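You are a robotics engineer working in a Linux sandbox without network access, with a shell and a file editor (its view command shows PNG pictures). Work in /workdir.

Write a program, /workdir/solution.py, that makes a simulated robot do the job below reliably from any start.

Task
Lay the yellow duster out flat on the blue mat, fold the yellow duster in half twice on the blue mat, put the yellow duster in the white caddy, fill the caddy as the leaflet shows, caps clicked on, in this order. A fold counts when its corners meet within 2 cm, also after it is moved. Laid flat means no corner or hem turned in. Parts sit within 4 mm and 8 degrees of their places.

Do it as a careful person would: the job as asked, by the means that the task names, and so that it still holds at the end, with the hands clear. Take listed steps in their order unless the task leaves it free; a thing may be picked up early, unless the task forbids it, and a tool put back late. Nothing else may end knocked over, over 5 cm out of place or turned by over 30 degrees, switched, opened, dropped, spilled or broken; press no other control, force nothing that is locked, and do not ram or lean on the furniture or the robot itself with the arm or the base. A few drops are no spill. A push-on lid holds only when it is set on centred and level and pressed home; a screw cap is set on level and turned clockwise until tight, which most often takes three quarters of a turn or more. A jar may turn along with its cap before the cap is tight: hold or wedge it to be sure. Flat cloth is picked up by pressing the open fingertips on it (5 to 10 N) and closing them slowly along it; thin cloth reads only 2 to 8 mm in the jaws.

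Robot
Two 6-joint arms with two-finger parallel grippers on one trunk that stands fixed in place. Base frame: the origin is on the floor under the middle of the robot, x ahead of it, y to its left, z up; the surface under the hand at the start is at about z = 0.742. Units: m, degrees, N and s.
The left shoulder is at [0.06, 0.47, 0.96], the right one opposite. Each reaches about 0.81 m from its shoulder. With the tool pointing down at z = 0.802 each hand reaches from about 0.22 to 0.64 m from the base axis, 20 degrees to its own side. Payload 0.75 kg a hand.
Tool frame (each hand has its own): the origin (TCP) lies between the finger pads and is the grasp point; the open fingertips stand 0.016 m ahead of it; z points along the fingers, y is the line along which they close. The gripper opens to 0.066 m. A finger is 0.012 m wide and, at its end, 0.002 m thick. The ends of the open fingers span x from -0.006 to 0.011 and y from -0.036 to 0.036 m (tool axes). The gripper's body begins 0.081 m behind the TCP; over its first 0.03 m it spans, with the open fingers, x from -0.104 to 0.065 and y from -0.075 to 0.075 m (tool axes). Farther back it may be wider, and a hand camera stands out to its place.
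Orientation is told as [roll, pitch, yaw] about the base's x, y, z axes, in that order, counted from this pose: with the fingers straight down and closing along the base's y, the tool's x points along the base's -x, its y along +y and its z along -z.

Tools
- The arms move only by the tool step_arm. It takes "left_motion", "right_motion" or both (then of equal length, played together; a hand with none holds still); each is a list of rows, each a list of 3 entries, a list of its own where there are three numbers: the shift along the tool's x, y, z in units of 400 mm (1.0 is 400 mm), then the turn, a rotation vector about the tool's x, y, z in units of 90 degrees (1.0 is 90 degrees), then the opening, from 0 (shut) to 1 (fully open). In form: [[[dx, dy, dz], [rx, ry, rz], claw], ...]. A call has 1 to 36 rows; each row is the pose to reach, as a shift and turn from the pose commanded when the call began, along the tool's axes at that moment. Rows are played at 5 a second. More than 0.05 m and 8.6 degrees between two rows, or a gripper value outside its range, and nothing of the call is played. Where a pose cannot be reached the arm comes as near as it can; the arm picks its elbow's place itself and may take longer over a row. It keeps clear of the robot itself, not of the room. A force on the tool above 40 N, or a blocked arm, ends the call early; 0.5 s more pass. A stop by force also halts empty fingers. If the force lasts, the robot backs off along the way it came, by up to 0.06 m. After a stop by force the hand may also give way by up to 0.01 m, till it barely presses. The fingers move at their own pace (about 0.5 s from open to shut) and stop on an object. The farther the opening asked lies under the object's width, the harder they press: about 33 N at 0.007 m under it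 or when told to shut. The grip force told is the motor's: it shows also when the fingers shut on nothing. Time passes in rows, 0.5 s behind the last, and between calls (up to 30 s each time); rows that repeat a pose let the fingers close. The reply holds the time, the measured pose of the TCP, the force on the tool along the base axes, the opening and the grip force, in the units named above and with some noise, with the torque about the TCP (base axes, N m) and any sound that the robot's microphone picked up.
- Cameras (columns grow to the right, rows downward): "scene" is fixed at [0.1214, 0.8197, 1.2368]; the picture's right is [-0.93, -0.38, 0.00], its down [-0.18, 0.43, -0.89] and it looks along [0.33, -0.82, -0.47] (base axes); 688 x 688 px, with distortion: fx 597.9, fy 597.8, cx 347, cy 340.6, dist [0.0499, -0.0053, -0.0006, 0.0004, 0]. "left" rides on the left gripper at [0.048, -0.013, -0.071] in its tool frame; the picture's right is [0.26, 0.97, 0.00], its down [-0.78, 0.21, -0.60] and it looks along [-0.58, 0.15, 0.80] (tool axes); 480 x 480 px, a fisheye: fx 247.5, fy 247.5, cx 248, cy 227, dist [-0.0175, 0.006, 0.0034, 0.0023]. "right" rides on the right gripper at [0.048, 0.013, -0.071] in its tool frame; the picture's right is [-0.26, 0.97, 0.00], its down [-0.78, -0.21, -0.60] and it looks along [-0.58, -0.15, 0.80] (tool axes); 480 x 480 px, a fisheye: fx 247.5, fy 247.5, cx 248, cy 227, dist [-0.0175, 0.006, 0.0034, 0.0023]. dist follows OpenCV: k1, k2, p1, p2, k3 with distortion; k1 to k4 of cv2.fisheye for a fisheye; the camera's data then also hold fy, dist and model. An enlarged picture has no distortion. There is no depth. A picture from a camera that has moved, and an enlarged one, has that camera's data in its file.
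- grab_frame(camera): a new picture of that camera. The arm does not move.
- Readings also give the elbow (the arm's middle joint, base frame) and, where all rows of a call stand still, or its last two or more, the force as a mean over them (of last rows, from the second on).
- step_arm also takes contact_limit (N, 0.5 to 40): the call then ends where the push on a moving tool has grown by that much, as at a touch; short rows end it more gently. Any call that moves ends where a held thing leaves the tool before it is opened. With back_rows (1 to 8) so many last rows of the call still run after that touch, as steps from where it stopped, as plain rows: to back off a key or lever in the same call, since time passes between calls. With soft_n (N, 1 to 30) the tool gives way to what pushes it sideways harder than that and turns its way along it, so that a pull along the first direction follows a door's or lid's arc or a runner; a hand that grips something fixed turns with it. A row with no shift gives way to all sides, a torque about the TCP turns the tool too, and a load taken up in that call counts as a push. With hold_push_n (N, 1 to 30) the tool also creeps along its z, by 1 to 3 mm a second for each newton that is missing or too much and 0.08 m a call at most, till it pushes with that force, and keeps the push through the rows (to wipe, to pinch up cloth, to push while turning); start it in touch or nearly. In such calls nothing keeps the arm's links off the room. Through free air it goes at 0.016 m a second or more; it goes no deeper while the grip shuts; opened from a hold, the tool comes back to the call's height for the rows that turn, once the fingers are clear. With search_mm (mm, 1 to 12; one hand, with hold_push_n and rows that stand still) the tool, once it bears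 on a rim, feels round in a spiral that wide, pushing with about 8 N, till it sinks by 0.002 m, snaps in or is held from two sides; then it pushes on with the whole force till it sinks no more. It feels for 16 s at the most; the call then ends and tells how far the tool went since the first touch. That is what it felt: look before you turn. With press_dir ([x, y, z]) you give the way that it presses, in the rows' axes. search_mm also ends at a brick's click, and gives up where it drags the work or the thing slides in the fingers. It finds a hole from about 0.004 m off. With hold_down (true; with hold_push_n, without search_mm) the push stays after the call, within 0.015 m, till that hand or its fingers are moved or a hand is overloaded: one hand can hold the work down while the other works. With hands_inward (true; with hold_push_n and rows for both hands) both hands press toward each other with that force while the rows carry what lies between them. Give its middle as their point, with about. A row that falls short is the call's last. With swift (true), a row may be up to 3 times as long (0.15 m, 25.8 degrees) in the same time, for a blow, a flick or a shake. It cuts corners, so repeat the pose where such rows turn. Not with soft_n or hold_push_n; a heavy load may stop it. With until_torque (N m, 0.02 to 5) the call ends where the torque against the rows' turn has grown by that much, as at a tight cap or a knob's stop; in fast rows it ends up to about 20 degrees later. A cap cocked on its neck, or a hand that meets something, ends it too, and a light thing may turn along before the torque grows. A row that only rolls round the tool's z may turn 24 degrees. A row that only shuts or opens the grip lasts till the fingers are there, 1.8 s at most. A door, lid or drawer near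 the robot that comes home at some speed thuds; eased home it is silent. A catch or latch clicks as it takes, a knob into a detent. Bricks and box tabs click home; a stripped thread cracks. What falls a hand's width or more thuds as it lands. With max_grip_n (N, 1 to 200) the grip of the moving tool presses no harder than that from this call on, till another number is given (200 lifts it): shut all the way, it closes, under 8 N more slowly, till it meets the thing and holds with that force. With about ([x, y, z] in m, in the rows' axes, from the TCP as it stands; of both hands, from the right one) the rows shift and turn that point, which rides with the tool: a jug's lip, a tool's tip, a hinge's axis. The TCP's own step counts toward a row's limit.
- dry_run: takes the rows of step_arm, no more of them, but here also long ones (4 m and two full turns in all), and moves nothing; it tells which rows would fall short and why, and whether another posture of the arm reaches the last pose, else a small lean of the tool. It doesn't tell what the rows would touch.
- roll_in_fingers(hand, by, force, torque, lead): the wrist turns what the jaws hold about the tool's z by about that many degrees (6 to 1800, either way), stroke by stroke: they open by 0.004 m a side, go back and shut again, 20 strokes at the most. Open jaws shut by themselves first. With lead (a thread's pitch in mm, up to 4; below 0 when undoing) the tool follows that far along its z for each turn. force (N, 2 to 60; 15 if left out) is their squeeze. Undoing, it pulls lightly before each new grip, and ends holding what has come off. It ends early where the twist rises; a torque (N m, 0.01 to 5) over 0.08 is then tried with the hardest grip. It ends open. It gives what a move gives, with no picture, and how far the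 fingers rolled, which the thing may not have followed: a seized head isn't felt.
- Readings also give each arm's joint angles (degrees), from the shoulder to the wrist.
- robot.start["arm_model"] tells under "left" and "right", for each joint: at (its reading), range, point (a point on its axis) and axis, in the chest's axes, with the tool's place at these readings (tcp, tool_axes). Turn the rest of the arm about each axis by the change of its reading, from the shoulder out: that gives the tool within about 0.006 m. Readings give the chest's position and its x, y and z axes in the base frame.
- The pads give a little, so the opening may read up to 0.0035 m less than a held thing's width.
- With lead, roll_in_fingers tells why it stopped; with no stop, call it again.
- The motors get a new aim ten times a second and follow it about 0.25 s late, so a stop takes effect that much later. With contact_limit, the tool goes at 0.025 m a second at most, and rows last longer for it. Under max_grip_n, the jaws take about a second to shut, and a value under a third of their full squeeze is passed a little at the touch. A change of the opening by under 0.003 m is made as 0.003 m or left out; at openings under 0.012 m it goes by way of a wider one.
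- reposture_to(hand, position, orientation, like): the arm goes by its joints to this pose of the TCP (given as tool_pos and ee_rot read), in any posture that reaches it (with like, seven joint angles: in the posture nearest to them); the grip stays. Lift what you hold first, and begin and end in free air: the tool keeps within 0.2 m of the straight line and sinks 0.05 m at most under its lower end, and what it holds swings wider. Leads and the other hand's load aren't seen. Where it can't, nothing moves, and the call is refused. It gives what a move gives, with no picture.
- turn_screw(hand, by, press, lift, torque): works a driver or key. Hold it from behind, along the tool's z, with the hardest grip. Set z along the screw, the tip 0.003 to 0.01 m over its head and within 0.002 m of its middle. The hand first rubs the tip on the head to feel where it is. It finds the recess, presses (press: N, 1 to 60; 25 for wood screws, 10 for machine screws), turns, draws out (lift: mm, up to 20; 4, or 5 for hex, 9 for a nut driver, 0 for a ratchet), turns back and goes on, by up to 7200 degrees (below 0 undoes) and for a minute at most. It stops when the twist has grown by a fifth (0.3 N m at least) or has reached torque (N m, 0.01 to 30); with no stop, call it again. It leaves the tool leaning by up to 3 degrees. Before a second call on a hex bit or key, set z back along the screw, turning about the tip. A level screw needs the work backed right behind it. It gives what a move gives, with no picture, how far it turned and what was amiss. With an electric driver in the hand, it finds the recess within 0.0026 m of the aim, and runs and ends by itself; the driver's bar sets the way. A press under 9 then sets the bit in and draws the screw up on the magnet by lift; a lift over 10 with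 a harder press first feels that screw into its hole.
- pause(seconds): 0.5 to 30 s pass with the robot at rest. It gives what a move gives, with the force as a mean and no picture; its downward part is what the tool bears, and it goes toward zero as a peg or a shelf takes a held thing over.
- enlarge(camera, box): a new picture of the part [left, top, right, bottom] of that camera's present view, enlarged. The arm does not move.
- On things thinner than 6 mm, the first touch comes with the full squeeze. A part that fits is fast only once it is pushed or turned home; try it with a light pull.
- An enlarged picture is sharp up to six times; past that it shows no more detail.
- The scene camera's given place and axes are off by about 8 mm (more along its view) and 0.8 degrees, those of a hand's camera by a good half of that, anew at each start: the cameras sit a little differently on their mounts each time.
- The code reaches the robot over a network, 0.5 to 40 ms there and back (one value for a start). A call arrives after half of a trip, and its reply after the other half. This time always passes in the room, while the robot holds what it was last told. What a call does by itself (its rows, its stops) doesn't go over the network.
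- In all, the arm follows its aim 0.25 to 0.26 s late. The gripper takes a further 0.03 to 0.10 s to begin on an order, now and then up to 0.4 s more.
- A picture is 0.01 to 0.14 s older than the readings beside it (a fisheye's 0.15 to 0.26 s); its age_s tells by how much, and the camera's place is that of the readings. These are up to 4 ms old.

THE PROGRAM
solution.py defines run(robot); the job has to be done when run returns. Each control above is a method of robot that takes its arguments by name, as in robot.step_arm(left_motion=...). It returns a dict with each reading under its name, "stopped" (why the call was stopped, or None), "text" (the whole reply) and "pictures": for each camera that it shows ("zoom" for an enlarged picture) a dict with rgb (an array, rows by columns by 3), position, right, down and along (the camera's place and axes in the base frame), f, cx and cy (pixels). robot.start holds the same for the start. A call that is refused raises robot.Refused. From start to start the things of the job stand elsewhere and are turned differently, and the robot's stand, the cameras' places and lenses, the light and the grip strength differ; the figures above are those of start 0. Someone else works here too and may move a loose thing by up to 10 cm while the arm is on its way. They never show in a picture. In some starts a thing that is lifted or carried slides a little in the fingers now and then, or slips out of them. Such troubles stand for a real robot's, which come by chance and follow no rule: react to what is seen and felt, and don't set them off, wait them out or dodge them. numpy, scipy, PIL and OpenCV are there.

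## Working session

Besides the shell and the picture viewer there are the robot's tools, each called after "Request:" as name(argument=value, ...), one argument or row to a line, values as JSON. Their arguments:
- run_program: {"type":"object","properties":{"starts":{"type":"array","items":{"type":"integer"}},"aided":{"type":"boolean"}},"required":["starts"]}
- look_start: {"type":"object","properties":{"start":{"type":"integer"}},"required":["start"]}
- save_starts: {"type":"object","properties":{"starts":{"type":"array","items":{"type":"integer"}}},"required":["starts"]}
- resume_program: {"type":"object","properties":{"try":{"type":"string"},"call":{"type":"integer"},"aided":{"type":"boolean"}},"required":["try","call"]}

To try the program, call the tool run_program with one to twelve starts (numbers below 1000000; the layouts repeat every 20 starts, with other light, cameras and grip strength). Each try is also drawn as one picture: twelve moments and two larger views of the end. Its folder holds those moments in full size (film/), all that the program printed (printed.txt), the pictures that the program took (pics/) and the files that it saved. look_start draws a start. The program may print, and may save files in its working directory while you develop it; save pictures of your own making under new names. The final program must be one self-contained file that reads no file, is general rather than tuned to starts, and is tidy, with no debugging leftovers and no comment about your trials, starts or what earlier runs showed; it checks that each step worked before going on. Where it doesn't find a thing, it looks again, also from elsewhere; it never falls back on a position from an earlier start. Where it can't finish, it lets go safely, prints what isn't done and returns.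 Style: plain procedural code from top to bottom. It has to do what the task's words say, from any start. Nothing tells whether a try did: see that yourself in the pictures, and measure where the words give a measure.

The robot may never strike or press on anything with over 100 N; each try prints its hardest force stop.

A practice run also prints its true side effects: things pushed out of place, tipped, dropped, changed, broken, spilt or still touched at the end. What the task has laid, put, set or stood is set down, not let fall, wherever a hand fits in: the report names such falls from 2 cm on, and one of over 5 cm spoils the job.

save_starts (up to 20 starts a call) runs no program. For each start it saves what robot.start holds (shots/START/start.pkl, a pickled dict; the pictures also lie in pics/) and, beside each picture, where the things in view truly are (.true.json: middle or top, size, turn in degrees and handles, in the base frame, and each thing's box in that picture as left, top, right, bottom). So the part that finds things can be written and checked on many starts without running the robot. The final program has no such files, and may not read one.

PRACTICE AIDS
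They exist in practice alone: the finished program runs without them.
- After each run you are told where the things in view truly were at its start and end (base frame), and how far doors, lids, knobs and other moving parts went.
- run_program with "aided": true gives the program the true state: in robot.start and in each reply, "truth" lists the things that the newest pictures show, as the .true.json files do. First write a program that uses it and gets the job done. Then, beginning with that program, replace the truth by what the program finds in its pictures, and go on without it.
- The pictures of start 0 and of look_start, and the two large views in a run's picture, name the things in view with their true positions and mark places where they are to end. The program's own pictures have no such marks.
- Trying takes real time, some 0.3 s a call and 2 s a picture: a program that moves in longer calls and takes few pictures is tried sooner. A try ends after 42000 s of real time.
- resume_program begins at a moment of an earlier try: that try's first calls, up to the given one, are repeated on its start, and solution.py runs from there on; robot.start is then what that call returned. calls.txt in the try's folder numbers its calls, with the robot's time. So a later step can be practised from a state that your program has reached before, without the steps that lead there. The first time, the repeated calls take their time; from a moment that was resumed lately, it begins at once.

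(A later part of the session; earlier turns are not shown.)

```bash
cd /workdir && cat src/l_partdo.py
```

```text
# ---------------------------------------------------------------- handling the parts

# The usual and the greatest height of the grip on each part, and its force.
HOLD = {"bottle": (0.056, 0.066, 24), "tube": (0.054, 0.066, 24), "brush": (0.042, 0.048, 24), "blower": (0.050, 0.056, 15),
        "bottle cap": (0.019, 0.019, 15), "tube cap": (0.0115, 0.0115, 15)}
CAP_ON = {"bottle cap": ("bottle", 0.075), "tube cap": ("tube", 0.072)}      # what a cap goes on, and how high its rim then sits
WELL_DEPTH = RIM_Z - FLOOR_Z


def clearance(balls, without=()):
    """The least distance from some balls to the parts, the caddy and what is fixed."""
    local = (balls[:, :2] - S["caddy"][:2]) @ turn_z(S["caddy"][2])[:2, :2]
    beside = np.maximum(np.abs(local - [0.035, 0]) - [0.141, 0.106], 0)
    gaps = [gap(balls, fixed_balls())] + [(off_part(name, place, balls[:, :3]) - balls[:, 3]).min()
                                          for name, place in S["parts"].items() if name not in without]
    return min(gaps + [(norm(np.c_[beside, np.maximum(balls[:, 2] - RIM_Z, 0)]) - balls[:, 3]).min()])


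def above_table(goal):
    body = hand_balls(*goal)
    return (body[:, 2] - body[:, 3])[body[:, 3] > 0.022].min() > TABLE_Z + 0.003


def loose_opening(name, play=0.018):
    return min(JAW, 2 * PARTS[name][0] + play)


def grip_pose(name, place, grip):
    """The open hand round a part. A grip is a heading, a lean from the part's axis, and how far toward the fingertips the axis runs."""
    heading, tilt, ahead = grip
    R = rotvec(unit(np.cross(UP, place[1])) * np.arccos(np.clip(place[1][2], -1, 1))) @ facing(heading, tilt)
    return place[0] + HOLD[name][int(ahead > 0.01)] * place[1] - R @ [0.002, 0, ahead], R, loose_opening(name)


def backed(goal, by, up=0.0):
    return goal[0] - by * goal[1][:, 2] + up * UP, goal[1], goal[2]


def hover_over(name, goal):
    """Drawn back from a grip so far that the fingertips are above the part."""
    return backed(goal, 0.03, max(0.015, PARTS[name][1] - HOLD[name][0] + 0.024 - 0.03 * -goal[1][2, 2]))


def grip_cost(hand, name, place, grip, play=0.018):
    """How awkward a grip on a part in some place is, or None if it cannot be had."""
    goal = grip_pose(name, place, grip)[:2] + (loose_opening(name, play),)
    way = [goal, backed(goal, 0.012, 0.015), hover_over(name, goal), raised(goal, 0.04)]
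    if not all(reachable(hand, *point[:2], -0.004) for point in way):
        return None
    clear = min(clearance(fine_balls(*point), [name, CAP_ON.get(name, [None])[0] if place[0][2] > RIM_Z else None]) for point in way)
    if clear < 0.003 or not above_table(goal):
        return None
    strain = (not reachable(hand, *goal[:2], 0.015)) + 4 * (not reachable(hand, *goal[:2], 0.002))
    return 2 * max(0, 1 - clear / 0.016) ** 2 + 0.5 * strain + (wrap(grip[0] - bearing(hand, place[0])) / 80) ** 2


def best_heading(hand, name, place, tilt, ahead, play=0.018, swings=(0, -15, 15, -30, 30, -45, 45, -60, 60, -80, 80)):
    """The cheapest grip with a given lean, as (cost, grip), or None."""
    best = None
    for swing in swings:
        if best is not None and best[0] <= (swing / 80) ** 2:
            break
        grip = (bearing(hand, place[0]) + swing, tilt, ahead)
        cost = grip_cost(hand, name, place, grip, play)
        if cost is not None and (best is None or cost < best[0]):
            best = cost, grip
    return best


def plan_move(hand, name, targets, play=0.018):
    """How a hand can take a part to one of some places: (cost, grip to take it, place, grip there), or None."""
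    best = None
    kinds = [(((tilt - 25) / 30) ** 2 + 100 * (ahead - 0.002), tilt, ahead)
             for tilt in np.arange(5, 66, 5) for ahead in ((0.009,) if name in CAP_ON else (0.002, 0.011))]
    for cost, tilt, ahead in sorted(kinds):
        taking = None if best is not None and best[0] < cost else best_heading(hand, name, S["parts"][name], tilt, ahead)
        for target in targets if taking else []:
            putting = best_heading(hand, name, target, tilt, ahead, play, *([(0, -25, 25)] if len(targets) > 1 else []))
            if putting:
                if best is None or cost + taking[0] + putting[0] < best[0]:
                    best = cost + taking[0] + putting[0], taking[1], target, putting[1]
                break
    return best


def part_box(name, place, margin=0.012):
    """Points round a part, with a margin."""
    ends = [place[0], place[0] + PARTS[name][1] * place[1]]
    return np.array([end + (PARTS[name][0] + margin) * step for end in ends for step in np.vstack([np.eye(3), -np.eye(3)])])


def refit(name, views, place, spread, axes=np.eye(3), least=0.75):
    """Fit a part in two rounds. Returns its place, or None if it is not about there."""
    for gate, scale in ((0.012, 1.0), (0.004, 0.5)):
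        place, share = fit_part(name, views, place, scale * np.array(spread), gate, axes)
    dbg('refit', name, len(views), round(share, 2), off_truth(name, place))  #DBG
    return place if share > least else None


def check_part(hand, name):
    """Measure a standing part anew from close by. Tells whether it is still about there."""
    place = refit(name, [look(hand, part_box(name, S["parts"][name], 0.02))], S["parts"][name], (0.006, 0.006, 0.0003, 0, 0, 0))
    if place is None:
        forget(name)
    else:
        S["parts"][name] = place
    return place is not None


def forget(name):
    S["last seen"][name] = S["parts"].pop(name)[0][:2]


def holds_part(hand, name):
    thinnest = 0.012 if name == "brush" else 1.5 * PARTS[name][0]
    return thinnest < width(hand) < 2 * PARTS[name][0] + 0.004


def take_part(hand, name, grip):
    """Look at a part from close by, and grip it. Returns its place in the tool's frame, or None."""
    travel({hand: hover_over(name, grip_pose(name, S["parts"][name], grip)), OTHER[hand]: rest_pose(OTHER[hand])}, hold=1)
    if not check_part(hand, name):
        return None
    place = S["parts"][name]
    goal = grip_pose(name, place, grip)
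    stopped = move({hand: [hover_over(name, goal), backed(goal, 0.012, 0.015), raised(goal, 0.003 if name in CAP_ON else 0)]}, step=0.02)
    if not stopped:
        settle([hand], 0.001, 2, 0 if name in CAP_ON else 0.002)
        if name in CAP_ON:
            move({hand: goal})
        set_jaws({hand: 0.0}, hold=1, max_grip_n=HOLD[name][2])
    dbg('gripped', name, np.round(grip, 3), width(hand), S['reply'][hand + '_grip_force'], (miss(hand) * 1000).round(1))  #DBG
    if stopped or not holds_part(hand, name):
        release(hand, name)
        forget(name)
        return None
    forget(name)
    p, R = pose(hand)
    return R.T @ (place[0] - p) * [1, 0, 1], unit(R.T @ place[1] * [1, 0, 1])


def release(hand, name, play=0.018):
    """Open the fingers slowly, and draw them back from a part."""
    S["aim"][hand] = (*S["aim"][hand][:2], width(hand))
    set_jaws({hand: max(width(hand) + 0.004, loose_opening(name, play))}, rows=2)
    move({hand: [backed(S["aim"][hand], 0.012, 0.015), hover_over(name, S["aim"][hand])]}, step=0.02, hold=1)


def held_place(held, tool):
    return tool[0] + tool[1] @ held[0], tool[1] @ held[1]


def pose_for(held, place, R):
    """The pose, with axes near R, in which a held part has some place."""
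    axis = R @ held[1]
    R = rotvec(unit(np.cross(axis, place[1])) * np.arccos(np.clip(axis @ place[1], -1, 1))) @ R
    return place[0] - R @ held[0], R, 0.0


def low_way(hand, name, held, goal):
    """Waypoints that take a held part to a pose, as low as clears everything, so that it comes to no harm if it slips."""
    start, ways = S["aim"][hand], []
    turns = [end[0][:2] + radius * direction(a) for end in (start, goal) for radius in (0.07, 0.13) for a in range(0, 360, 45)]
    for height in (0.014, 0.045, 0.07, 0.1, 0.135):
        first, last = [raised(end, max(0.0, TABLE_Z + height - held_place(held, end)[0][2])) for end in (start, goal)]
        for xy in [(first[0][:2] + last[0][:2]) / 2] + turns:
            legs = norm(xy - first[0][:2]), norm(xy - last[0][:2])
            turn = blend(first, last, legs[0] / (sum(legs) + 1e-6))
            turn = at_height(xy, turn[0][2] + TABLE_Z + height - held_place(held, turn)[0][2]), *turn[1:]
            climb = max(0.0, last[0][2] - turn[0][2])
            ways.append((height + 0.2 * sum(legs) + 2 * climb * legs[1], [first, turn, raised(turn, climb), last]))

    def room(tool):
        skin = rings_of(name, held_place(held, tool), 8).reshape(-1, 3)
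        return clearance(np.vstack([np.c_[skin, np.zeros(len(skin))], fine_balls(*tool[:2], width(hand))]))

    least = min(room(start), room(goal)) - 0.001
    for _, way in sorted(ways, key=lambda way: way[0]):
        passed = [blend(a, b, t) for a, b in zip(way, way[1:]) for t in np.linspace(1, 0, int(norm(a[0] - b[0]) / 0.015) + 2)]
        if all(reachable(hand, *tool[:2], -0.004) and room(tool) > min(0.012, least + 0.15 * min(norm(tool[0] - start[0]), norm(tool[0] - goal[0])))
               for tool in passed):
            dbg('carry', [(held_place(held, w)[0] - [0, 0, TABLE_Z]).round(3).tolist() for w in way])  #DBG
            return way + [goal]
    dbg('carry high')  #DBG
    return [first] + glide(hand, first, last) + [goal]


def carry_part(hand, name, held, goal):
    """Take a held part to a pose. Tells whether it is still held; if not, notes where it was lost."""
    for attempt in range(3):
        if not holds_part(hand, name):
            break
        stopped = move({hand: low_way(hand, name, held, goal)}, step=0.025, hold=1)
        S["last seen"][name] = held_place(held, pose(hand))[0][:2]
        if not stopped:
            return holds_part(hand, name)
    return False


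def measure_held(hand, name, held, views, doubt=1.0):
    """How a part sits in the fingers now, or None if it is not there. It may have swivelled between them."""
    p, R = views[0]["tool"]
    spread = doubt * np.array([0.005, 0.001 * len(views), 0.005, 1, 2 if name in CAP_ON else 6, 1])
    for swivel in (0, 15, -15, 30, -30, 45, -45, 60, -60) if holds_part(hand, name) else ():
        place = refit(name, views, held_place(held, (p, R @ rotvec([0, np.radians(swivel), 0]))), spread, R, 0.9 if swivel else 0.75)
        if place is not None:
            dbg('held', name, swivel, ((R.T @ (place[0] - p) - held[0]) * 1000).round(1).tolist(), np.degrees(R.T @ place[1] - held[1]).round(1).tolist(), width(hand))  #DBG
            return R.T @ (place[0] - p), R.T @ place[1]
    return None


def free_spots(name, near):
    """Places on the mat that are away from the other parts, the nearest to a point first."""
    others = [place[0][:2] for other, place in S["parts"].items() if other != name] + [np.zeros(2)]
    spots = [S["mat"][:2] + [x, y] for x in np.arange(-0.17, 0.16, 0.035) for y in np.arange(-0.17, 0.18, 0.035)]
    return [(at_height(xy, MAT_Z), UP) for xy in sorted(spots, key=lambda xy: norm(xy - near[:2])) if norm(others - xy).min() > 0.09]


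def lower(hand, goal, step=0.004):
    """Go down to a pose, and once more by what friction has held the hand back."""
    stopped = move({hand: goal}, step=step)
    if not stopped and miss(hand)[2] < -0.003:
        settle([hand], tries=1)


def fits(hand, name, goal):
    """Tells whether a hand that holds a part can take a pose."""
    balls = fine_balls(*goal[:2], loose_opening(name, 0.004))
    return reachable(hand, *goal[:2], -0.004) and above_table(goal) and clearance(balls, CAP_ON.get(name, ())) > 0.002


def stand(hand, name, held, choices):
    """Stand a held part in the first that will do of some places, each with tool axes, or of the free ones. Tells whether it stands."""
    for attempt in range(3):
        here, R = held_place(held, pose(hand))[0], pose_for(held, (UP, UP), pose(hand)[1])[1]
        spare = [(place, turn_z(bearing(hand, place[0]) + swing - yaw_of(R)) @ R) for place in free_spots(name, here) for swing in (0, 40, -40)]
        target, R = next(((place, R) for place, R in choices + spare if fits(hand, name, pose_for(held, place, R))), spare[0])
        if not carry_part(hand, name, held, raised(pose_for(held, target, R), 0.012)):
            continue
        held = measure_held(hand, name, held, [look(hand, part_box(name, held_place(held, pose(hand)), 0.025))]) or held
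        goal = pose_for(held, target, R)
        if attempt == 2 or fits(hand, name, goal):
            move({hand: raised(goal, 0.012)}, step=0.01)
            lower(hand, raised(goal, -0.002))
            dbg('stood', (miss(hand) * 1000).round(1))  #DBG
            S["parts"][name] = target
            break
    release(hand, name)
    return name in S["parts"] and check_part(hand, name)


def set_down(hand, name, plan):
    """Take a part and stand it somewhere else. Tells whether it stands there."""
    _, taking, target, putting = plan
    held = take_part(hand, name, taking)
    return held is not None and stand(hand, name, held, [(target, grip_pose(name, target, putting)[1])])


def place_in_caddy(name):
    if name in CAP_ON:
        foot, axis = S["parts"][CAP_ON[name][0]]
        return foot + CAP_ON[name][1] * axis, axis
    return well_floor(name), UP


def side_pose(target):
    """A pose from which the left hand sees a point beside the right one, across that one's own view."""
    heading = bearing("left", target)
    for distance in np.arange(0.17, 0.6, 0.02):
        R = facing(heading, 45)
        p = target - distance * at_height(direction(heading), -0.4)
        if reachable("left", p, R, 0.01) and arms_gap((p, R, JAW), S["aim"]["right"]) > 0.05 and clearance(hand_balls(p, R, JAW)) > 0.02:
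            return p, R, JAW
    return rest_pose("left")


def well_in_view(name, view):
    """The place of a well's floor as a picture shows it, or None. The right hand's pictures keep track of the caddy."""
    caddy, score = fit_caddy([view], S["caddy"], WELLS, [(0.002, 6, 0, 0), (0.001, 2, 2, 1), (0.0005, 2, 1, 1)])
    foot = at_height(caddy[:2] + turn_z(caddy[2])[:2, :2] @ [WELL_ROW, WELLS[name][0]], caddy[3] - WELL_DEPTH)
    dbg('well', name, view['camera'], round(score, 1), ((foot - well_floor(name)) * 1000).round(1).tolist())  #DBG
    if score > 2.5 and view["camera"] == "right":
        shift_caddy(caddy)
    return (foot, UP) if score > 2.5 else None


def sight(name, held, doubt):
    """Look at the part in the right hand, and at what it goes into or onto, with both hands' cameras.

    Returns how it is held and the place it has to go to; each is None if it is not seen."""
    place = held_place(held, pose("right"))
    below, height = CAP_ON.get(name, (None, 0))
    box = np.vstack([part_box(name, place), part_box(below, S["parts"][below]) if below else box_round(well_floor(name), 0.045, RIM_Z)])
    views = [look(hand, box) for hand in ("right", "left")]
    if below:
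        S["parts"][name] = place
        found = [refit(below, [view], S["parts"][below], (0.004, 0.004, 0.0015, 0.7, 0.7, 0)) for view in views]
        S["parts"][below] = (at_height(found[0][0] + height * found[0][1], FLOOR_Z), UP) if found[0] else S["parts"][below]
        del S["parts"][name]
    else:
        found = [well_in_view(name, view) for view in views]
    targets = [there and (there[0] + height * there[1], UP) for there in found]
    if all(targets):
        S["side shift"] = targets[0][0] - targets[1][0]
    views[1]["p"] = views[1]["p"] + S["side shift"]
    return measure_held("right", name, held, views, doubt), targets[0]


def way_in(name, held, R):
    """Steps into a part's place, each a shift from there and an axis.

    A part dips one edge of its foot past the rim, moves up to the wall on that side, and straightens as it goes down."""
    mouth = PARTS[CAP_ON[name][0]][1] - CAP_ON[name][1] if name in CAP_ON else WELL_DEPTH
    if name == "bottle cap":
        return [((mouth + 0.006) * UP, UP), (-0.001 * UP, UP)]
    for lean, side in ((18, -1), (18, 1), (13, -1), (13, 1), (8, -1), (8, 1), (0, 1)):
        slant = side * np.tan(np.radians(lean)) * at_height(direction(yaw_of(R)), 0)
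        way = [(aside * (-slant if name in CAP_ON else slant) + (mouth + height) * UP, unit(UP + share * slant))
               for aside, height, share in ((-0.007, PARTS[name][0] * norm(slant) + 0.005, 1), (-0.007, -0.001, 1), (0.006, -0.002, 1),
                                            (0.005, -0.006, 0.5), (0.002, -0.011, 0))]
        if all(fits("right", name, step_pose(held, place_in_caddy(name), step, R)) for step in way):
            break
    dbg('way in', lean, side)  #DBG
    return way


def step_pose(held, target, step, R):
    return pose_for(held, (target[0] + step[0], step[1]), R)


def line_up(name, held, R):
    """Bring the held part to the start of its way in. Returns how it is held, its place or None, and the way."""
    for attempt in range(3):
        now, target = sight(name, held, 0.5 if attempt else 1.0)
        held = now or held
        way = way_in(name, held, R)
        if now is None or target is None or not fits("right", name, pose_for(held, target, R)):
            return held, None, way
        off = held_place(held, pose("right"))[0] - target[0] - way[0][0]
        dbg('line', (off * 1000).round(1).tolist(), 'truly', true_off(name))  #DBG
        if norm(off[:2]) < 0.0018 and abs(off[2]) < 0.004:
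            break
        goal = step_pose(held, target, way[0], R)
        if abs(off[2]) > 0.004 or attempt == 0:
            move({"right": [raised(goal, max(0, off[2])), goal]}, step=0.005, turn=4)
        S["aim"]["right"] = goal
        settle(["right"], 0.0008, 3, 0.002)
    return held, target, way


def enter(name, held, target, way, R):
    """Follow the way in, and go down to the floor of the well. Tells whether nothing held the hand up."""
    for steps in filter(len, (way[1:3], way[3:])):
        stopped = move({"right": [step_pose(held, target, step, R) for step in steps]}, step=0.003, turn=3)
        dbg('entered', (miss('right') * 1000).round(1), S['reply']['right_force'], true_off(name))  #DBG
    if stopped or miss("right")[2] < -0.0058:
        return False
    if name in WELLS:
        target = well_in_view(name, look("right", box_round(well_floor(name), 0.08, RIM_Z))) or target
        lower("right", raised(pose_for(held, target, R), -0.001), 0.006)
        dbg('bottomed', (miss('right') * 1000).round(1), true_off(name))  #DBG
    return miss("right")[2] > -0.009 and holds_part("right", name)


def seen_in_place(name):
    views = [look(hand, part_box(name, S["parts"][name], 0.02)) for hand in HANDS]
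    views[0]["p"] = views[0]["p"] + S["side shift"]
    return refit(name, views, S["parts"][name], (0.002, 0.002, 0.0005, 0.5, 0.5, 0), least=0.65) is not None


def bring(name, plan):
    """Take a part to its place in the caddy; if that fails, stand it back on the mat. Tells whether it is seen in its place."""
    _, taking, target, putting = plan
    held, R = take_part("right", name, taking), grip_pose(name, target, putting)[1]
    if held is None:
        return False
    for attempt in range(3):
        start = step_pose(held, place_in_caddy(name), way_in(name, held, R)[0], R)
        if not fits("right", name, start) or not carry_part("right", name, held, raised(start, 0.011)):
            break
        travel({"left": side_pose(held_place(held, start)[0])}, hold=1)
        held, target, way = line_up(name, held, R)
        if target is None:
            break
        if enter(name, held, target, way, R):
            S["parts"][name] = place_in_caddy(name)
            release("right", name, 0.012)
            if not seen_in_place(name):
                forget(name)
            return name in S["parts"]
        move({"right": raised(step_pose(held, target, (way[0][0], UP), R), 0.011)}, step=0.01)
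    dbg('BACK')  #DBG
    travel({"left": rest_pose("left")})
    stand("right", name, held, [])
    find_caddy()
    return False


def press_cap(name, clicks):
    """Push a cap home with the shut fingertips. Tells whether a click has been heard since there were so many."""
    for attempt in range(2):
        if S["clicks"] > clicks:
            break
        top = S["parts"][name][0] + (PARTS[name][1] + 0.002) * UP
        heading = bearing("right", top)
        R = facing(heading, least_tilt("right", [top, top + 0.04 * UP], heading, 60, 0.008, 7.5) or 45)
        goal = top - R @ [0.0065, 0, 0.016], R, 0.0
        move({"right": [raised(goal, 0.04), raised(goal, 0.006)]}, step=0.015)
        settle(["right"], 0.001, 3, 0.002)
        for force in (10, 18, 26, 33, 40, 46, 51, 55):
            stopped = move({"right": pressed("right", goal, force)}, step=0.004)
            dbg('pushed', force, ((goal[0] - pose('right')[0]) * 1000).round(1), S['reply']['right_force'], S['clicks'] - clicks)  #DBG
            if stopped or S["clicks"] > clicks or norm(S["reply"]["right_force"]) > 36 or (goal[0] - pose("right")[0])[2] > 0.01:
                break
        move({"right": goal}, step=0.01)
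        move({"right": backed((*goal[:2], JAW), 0.03, 0.02)}, step=0.02, hold=1)
        dbg('capped', S['clicks'] - clicks, true_off(name), true_off(CAP_ON[name][0]))  #DBG
    return S["clicks"] > clicks


def hand_over(name):
    """Let the left hand stand a part where the right one reaches it, or first whatever is in its way."""
    shoulder, there = S["shoulder"]["right"][:2], S["parts"][name][0]
    reach = np.clip(norm(caddy_point([WELL_ROW, 0.08]) - shoulder), 0.56, 0.66)
    near = [other for other, place in S["parts"].items() if other not in S["stowed"] and norm(place[0] - there) < 0.15]
    for other in sorted(near, key=lambda other: norm(S["parts"][other][0] - there)):
        spots = [place for place in free_spots(other, S["parts"][other][0]) if abs(norm(place[0][:2] - shoulder) - reach) < 0.05]
        plan = plan_move("left", other, spots) if other == name or ground_at(S["parts"][other][0]) < MAT_Z else None
        dbg('plan left', other, plan and (round(plan[0], 2), np.round(plan[1], 3), plan[2][0].round(3)))  #DBG
        if plan:
            set_down("left", other, plan)
            return
    forget(name)


def stow(name):
    """Put one part in its place in the caddy. Tells whether it is there."""
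    for attempt in range(8):
        missing = [other for other in SHAPES if other not in S["parts"] and (other == name or attempt == 1)]
        if missing and not search_parts(missing) and name not in S["parts"]:
            return False
        plan, clicks = plan_move("right", name, [place_in_caddy(name)], 0.012), S["clicks"]
        dbg('plan right', name, plan and (round(plan[0], 2), np.round(plan[1], 3), np.round(plan[3], 3)))  #DBG
        if plan is None:
            hand_over(name)
        elif bring(name, plan) and (name in WELLS or press_cap(name, clicks)):
            return True
    return False


def fill_caddy():
    """Stand the parts in their wells and put the caps on, in the leaflet's order."""
    for name in SHAPES:
        if not stow(name):
            raise GiveUp("the %s is not in its place" % name)
        S["stowed"].add(name)
        checkpoint(name.replace(' ', ''))  #DBG
```

```bash
cd /workdir && ls runs | tr '\n' ' '; cat snaps.py; ls runs/010_start403 | head -50; cat runs/010_start403/dbg.txt
```

```text
002_start0 003_start0 003_start1 003_start4 003_start8 004_start0 004_start14 004_start3 005_start0 005_start2 005_start4 005_start9 006_start0 006_start1 006_start12 006_start4 006_start8 006_start9 007_start4 008_start4 009_start0 009_start101 009_start1013 009_start1103 009_start204 009_start309 009_start402 009_start507 009_start606 009_start708 009_start810 009_start911 010_start101 010_start1019 010_start1115 010_start212 010_start300 010_start4 010_start403 010_start505 010_start606 010_start707 010_start814 010_start917 011_start403 012_start403 013_start403 014_start403 015_start403 016_start403 017_start403 018_start403 019_start403 020_start403 021_start403 022_start403 023_start403 024_start403 025_start403 026_start403 027_start1200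 027_start1301 027_start1414 027_start1518 027_start1613 027_start1719 028_start1200 028_start1301 028_start1414 028_start1606 029_start2000 029_start2001 029_start2004 030_start2100 030_start2201 030_start2314 030_start2406 031_start2100 031_start2201 031_start2314 031_start2406 032_start2100 032_start2201 032_start2314 032_start2406 033_start3014 033_start3021 033_start3043 033_start3066 033_start3080 033_start3102 033_start3128 033_start3158 033_start3179 033_start3185 033_start3215 033_start3237 034_start3314 034_start3321 034_start3343 034_start3366 034_start3380 034_start3402 034_start3415 034_start3437 import sys,glob,cv2,numpy as np
# snaps.py RUNGLOB [size] [first] [last]: one row of plan snapshots for each start
ds=sorted(glob.glob('/workdir/runs/'+sys.argv[1]),key=lambda d:(d.split('/')[-1][:3],int(d.split('start')[-1].split('_')[0])))
n=int(sys.argv[2]) if len(sys.argv)>2 else 260
a=int(sys.argv[3]) if len(sys.argv)>3 else 0; b=int(sys.argv[4]) if len(sys.argv)>4 else 99
rows=[[cv2.resize(cv2.imread(f),(n,n),interpolation=cv2.INTER_AREA) for f in sorted(glob.glob(d+'/snap_*.png'))[a:b]] for d in ds]
rows=[r for r in rows if r]
w=max(len(r) for r in rows); k=max(1,1700//(w*n))
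rows=[np.hstack(r+[np.zeros((n,n,3),np.uint8)]*(w-len(r))) for r in rows]
while len(rows)%k: rows.append(rows[0]*0)
cv2.imwrite('/workdir/v/a.png',np.vstack([np.hstack(rows[i:i+k]) for i in range(0,len(rows),k)]))
calls.txt
ck_FOLD1.pkl
ck_FOLD2.pkl
ck_cal.pkl
ck_s0.pkl
ck_s1.pkl
ck_s2.pkl
ck_s3.pkl
ck_s4.pkl
ck_s5.pkl
cloth_0029.pkl
cloth_0042.pkl
cloth_0059.pkl
cloth_0076.pkl
cloth_0086.pkl
cloth_0103.pkl
cloth_0116.pkl
cloth_0129.pkl
cloth_0143.pkl
cloth_0156.pkl
dbg.txt
film
film.png
log.pkl
pics
printed.txt
snap_0029.png
snap_0042.png
snap_0059.png
snap_0076.png
snap_0086.png
snap_0103.png
snap_0116.png
snap_0129.png
snap_0143.png
snap_0156.png
solution.py
[24 18s] CHECKPOINT cal 24
[24 18s] {'grip': 15, 'turn': 0, 'short': 0.0, 'inset': 0.017, 'slack': 0.008, 'mid': 0.045, 'second': 'hang', 'skew': 0, 'roll': 4, 'outside': 0.006, 'put': 'stack'}
[32 32s] pinched 3.2 ('l', 8.2, 0.0024, 17.3)
[33 33s] lifted ('l', 0.0024, 16.7)
[34 37s] short left [ 0.359 -0.162] 0.44 0.005
[42 50s] CHECKPOINT s0 42
[42 50s] area 0.323 0.29 [257.0, 297.0, 89.0, 139.0, 76.0, 272.0]
[46 59s] pinched 3.4 ('l', 12.1, 0.0021, 16.6) ('r', 6.3, 0.0035, 17.3)
[47 60s] lifted ('l', 0.0021, 16.5) ('r', 0.0032, 17.3)
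[50 65s] STOP stopped in row 7 (right hand): the force on the tool changed by as much as was asked; the commanded pose now lies on the row's line, as far along as the tool got
[50 67s] taut 0.2884906954096782 (0.0021, [-2.8, 2.2, -3.7]) (0.0032, [-2.4, -2.3, -3.8])
[53 72s] laid 0.0 (0.0018, [-5.7, 0.4, -17.6]) (0.0032, [0.4, -2.4, -1.9])
[59 78s] CHECKPOINT s1 59
[59 78s] area 0.647 0.57 [300.0, 283.0, 140.0, 238.0, 328.0, 333.0]
[63 88s] pinched 3.4 ('l', 6.1, 0.0018, 16.4) ('r', 6.0, 0.0024, 17.2)
[64 89s] lifted ('l', 0.0018, 16.4) ('r', 0.0024, 17.2)
[67 94s] STOP stopped in row 5 (left hand): the force on the tool changed by as much as was asked; the commanded pose now lies on the row's line, as far along as the tool got
[67 96s] taut 0.2622399213953445 (0.0018, [-3.2, 2.0, -4.5]) (0.0024, [-3.3, -1.9, -2.6])
[70 101s] laid 0.0 (0.0018, [-0.4, -0.5, 0.4]) (0.0024, [-0.7, -1.8, -3.9])
[76 108s] CHECKPOINT s2 76
[76 108s] area 0.975 0.85 [296.0, 291.0, 313.0, 232.0, 392.0, 408.0]
[80 116s] pinched 2.7 ('l', 15.9, 0.0024, 14.0) ('r', 9.7, 0.0, 25.4)
[80 116s] lifted ('l', 0.0024, 14.0) ('r', 0.0, 25.4)
[86 122s] CHECKPOINT s3 86
[86 122s] area 0.963 0.86 [302.0, 304.0, 307.0, 235.0, 400.0, 410.0]
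[90 131s] pinched 3.6 ('l', 10.6, 0.0028, 15.9) ('r', 10.4, 0.0024, 16.8)
[91 132s] lifted ('l', 0.0028, 15.8) ('r', 0.0024, 17.5)
[94 136s] STOP stopped in row 5 (right hand): the force on the tool changed by as much as was asked; the commanded pose now lies on the row's line, as far along as the tool got
[94 137s] taut 0.24589581624201146 (0.0028, [-3.3, 2.4, -2.7]) (0.0021, [-2.3, -1.3, -2.0])
[97 142s] laid 0.0 (0.0028, [0.2, 0.8, -0.9]) (0.0021, [0.2, -0.6, -1.9])
[103 148s] CHECKPOINT s4 103
[103 148s] area 0.926 0.81 [315.0, 204.0, 287.0, 260.0, 371.0, 385.0]
[107 156s] pinched 2.8 ('l', 19.7, 0.0018, 13.0) ('r', 15.0, 0.0024, 17.0)
[108 157s] lifted ('l', 0.0018, 17.6) ('r', 0.0024, 17.4)
[110 164s] laid 0.0 (0.001, [1.0, 0.3, 0.1]) (0.0021, [1.6, 0.5, 1.9])
[116 169s] CHECKPOINT s5 116
[116 169s] area 1.087 0.98 [306.0, 316.0, 318.0, 308.0, 438.0, 444.0]
[120 181s] pinched 4.0 ('l', 10.3, 0.0024, 17.3) ('r', 7.9, 0.0024, 17.2)
[121 182s] lifted ('l', 0.0024, 17.5) ('r', 0.0024, 17.7)
[121 182s] short right [0.621 0.08 ] 0.17 0.005
[122 186s] hang open 0.13 top 0.93 [[0.639, 0.047, 0.785], [0.326, 0.068, 0.771], [0.326, 0.089, 0.769], [0.641, 0.1, 0.791]]
[123 188s] laid 0.0 (0.0024, [-0.4, 0.7, -1.0]) (0.0024, [1.6, 1.3, 5.8])
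[129 194s] FOLD1 True [316.0, 14.0, 318.0, 11.0, 308.0, 326.0]
[129 194s] CHECKPOINT FOLD1 129
[133 204s] pinched 4.6 ('l', 7.3, 0.0021, 17.3) ('r', 8.8, 0.0024, 15.8)
[134 206s] lifted ('l', 0.0021, 17.0) ('r', 0.0024, 15.9)
[134 206s] lean 40 0.025
[136 208s] hang open 0.14 top 0.928 [[0.576, -0.029, 0.743], [0.495, -0.091, 0.743], [0.523, 0.055, 0.813], [0.601, 0.025, 0.791]]
[136 208s] lean 50 0.015
[137 210s] laid 0.0 (0.0021, [1.7, 2.1, 2.4]) (0.0024, [1.2, -0.6, 1.1])
[143 216s] FOLD2 True [93.0, 161.0, 86.0, 52.0, 135.0, 117.0]
[143 216s] CHECKPOINT FOLD2 143
[144 218s] put stack 25
[148 228s] pinched 5.0 ('r', 6.3, 0.0028, 17.3)
[149 229s] lifted ('r', 0.0028, 16.9)
[150 234s] over open 0.18 top 1.005 [[0.447, -0.444, 0.984], [0.419, -0.421, 0.762], [0.343, -0.326, 0.748], [0.462, -0.451, 0.798]]
[156 242s] CADDY [159.0, 114.0, 159.0, 139.0, 232.0, 46.0]
[156 242s] wall 1918
```

```bash
cd /workdir && python3 snaps.py '010_*' 240 0 7
```

```text
(no output)
```

View /workdir/v/a.png

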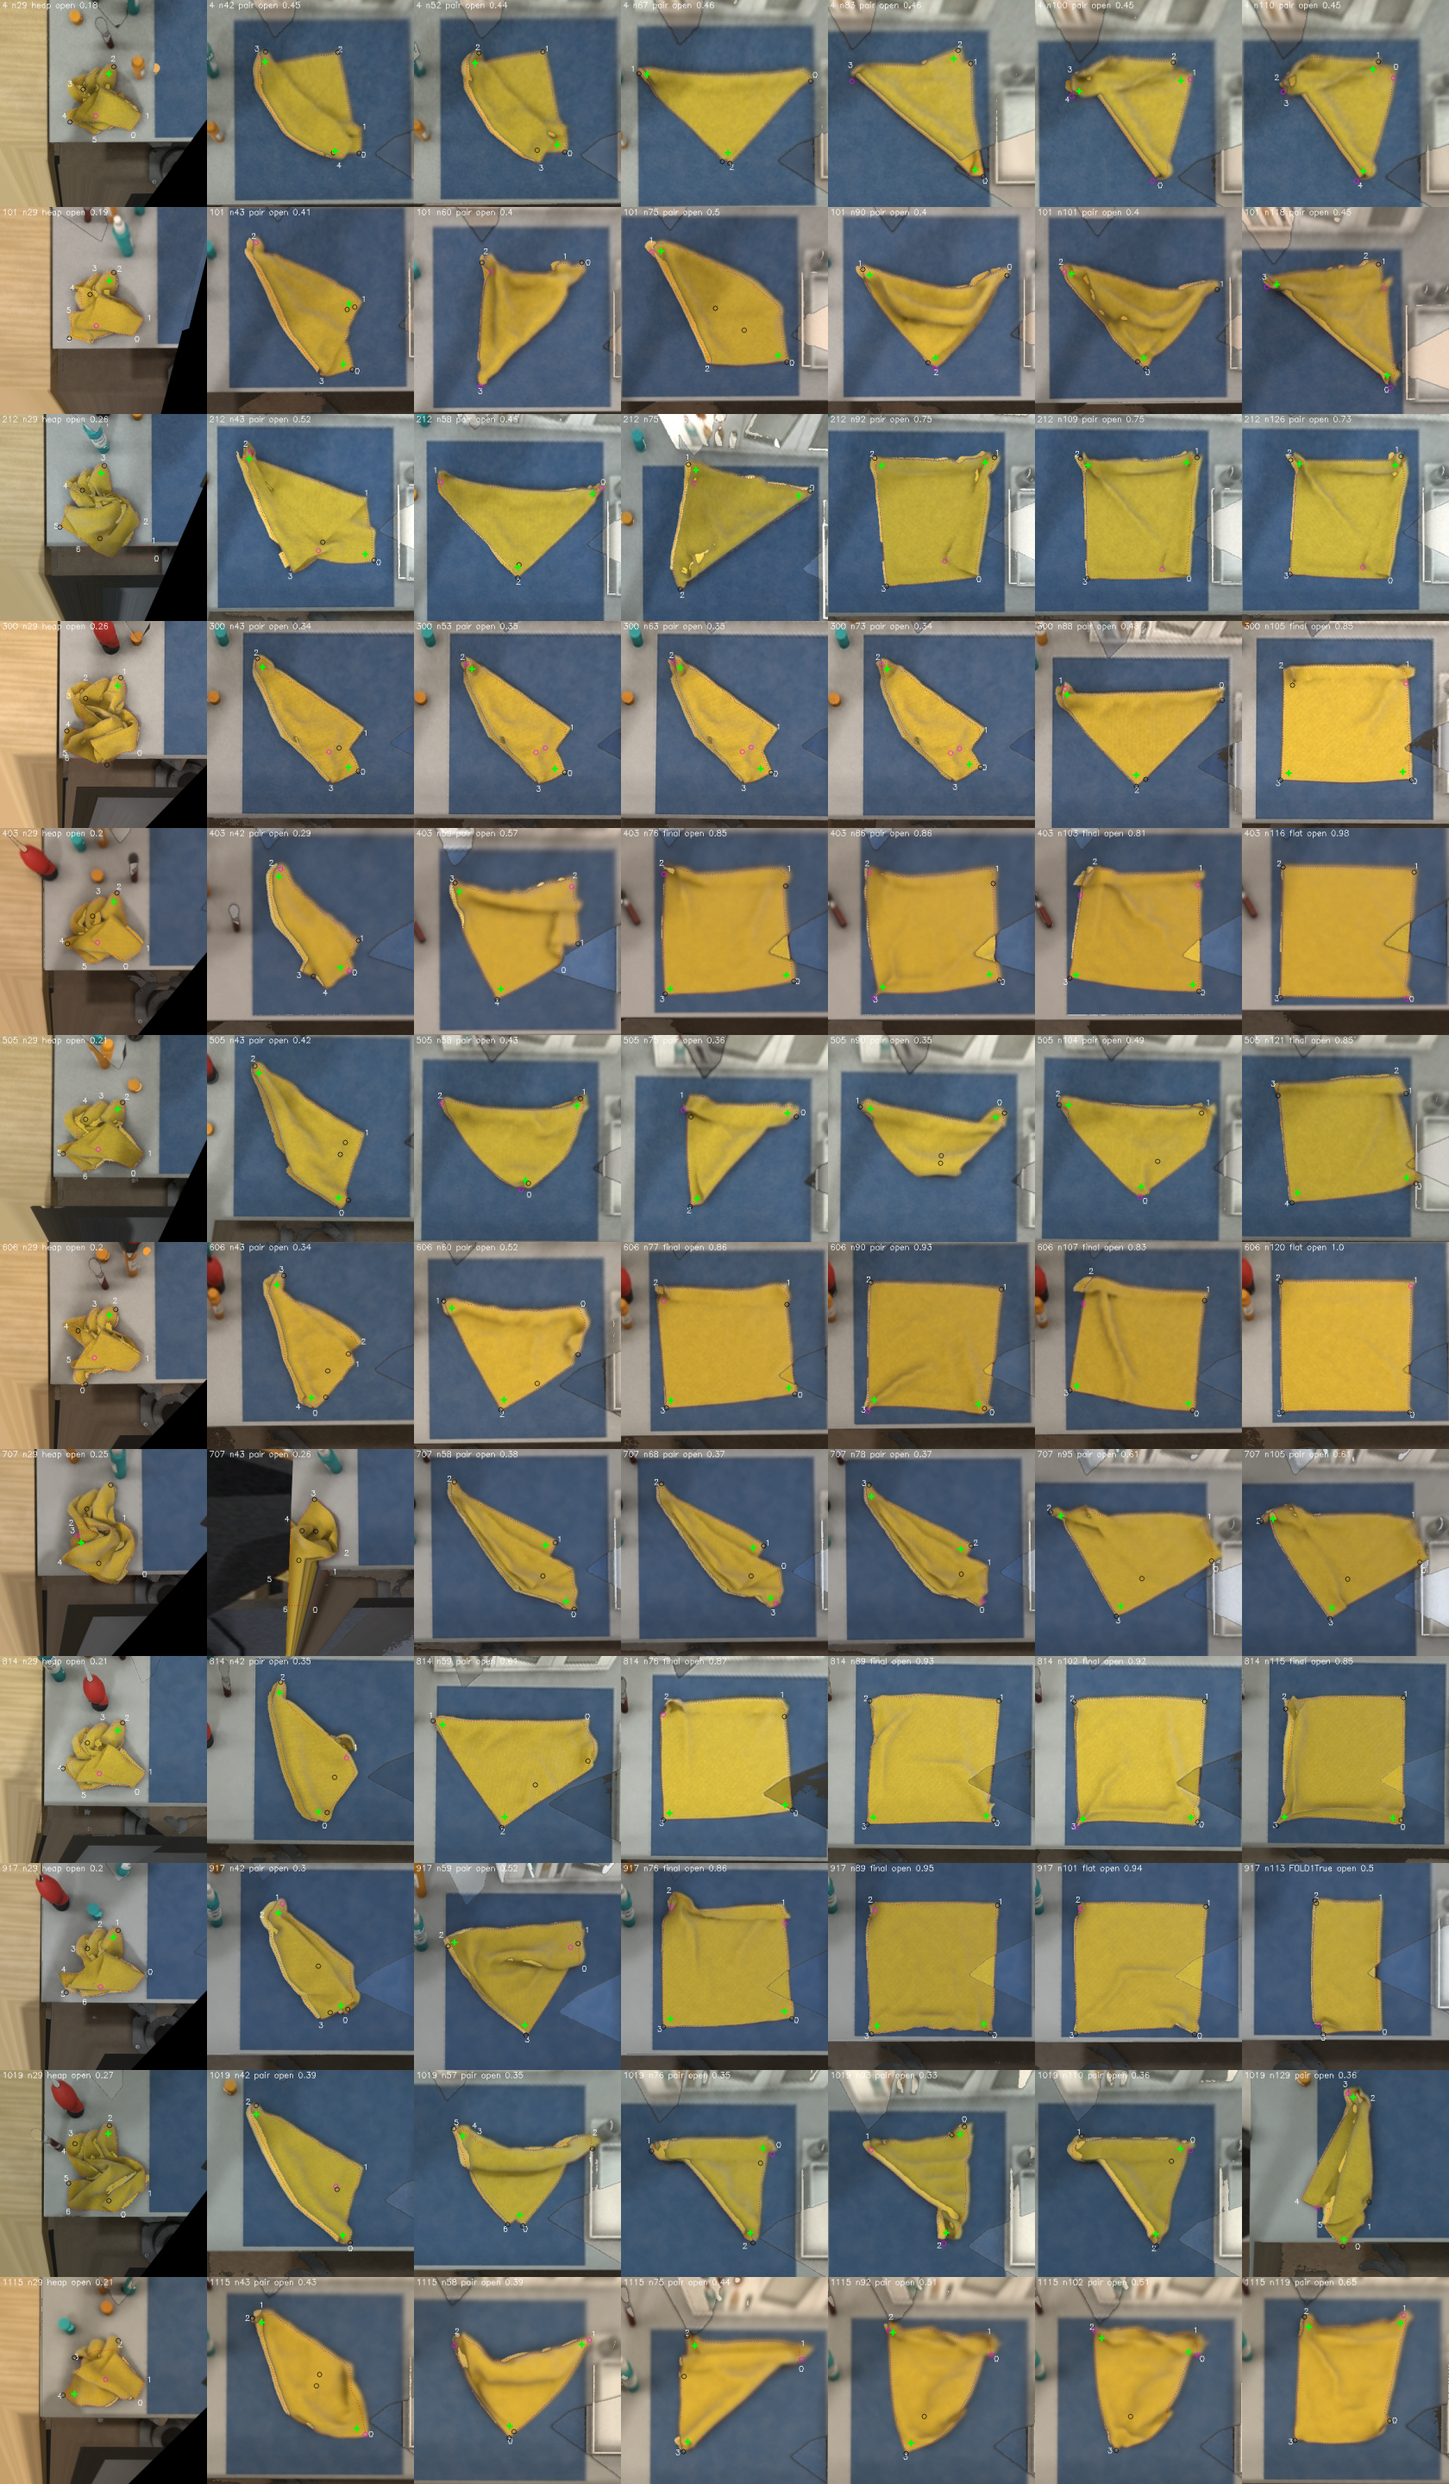

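```bash
cd /workdir && python3 snaps.py '009_*' 240 0 7
```

```text
(no output)
```

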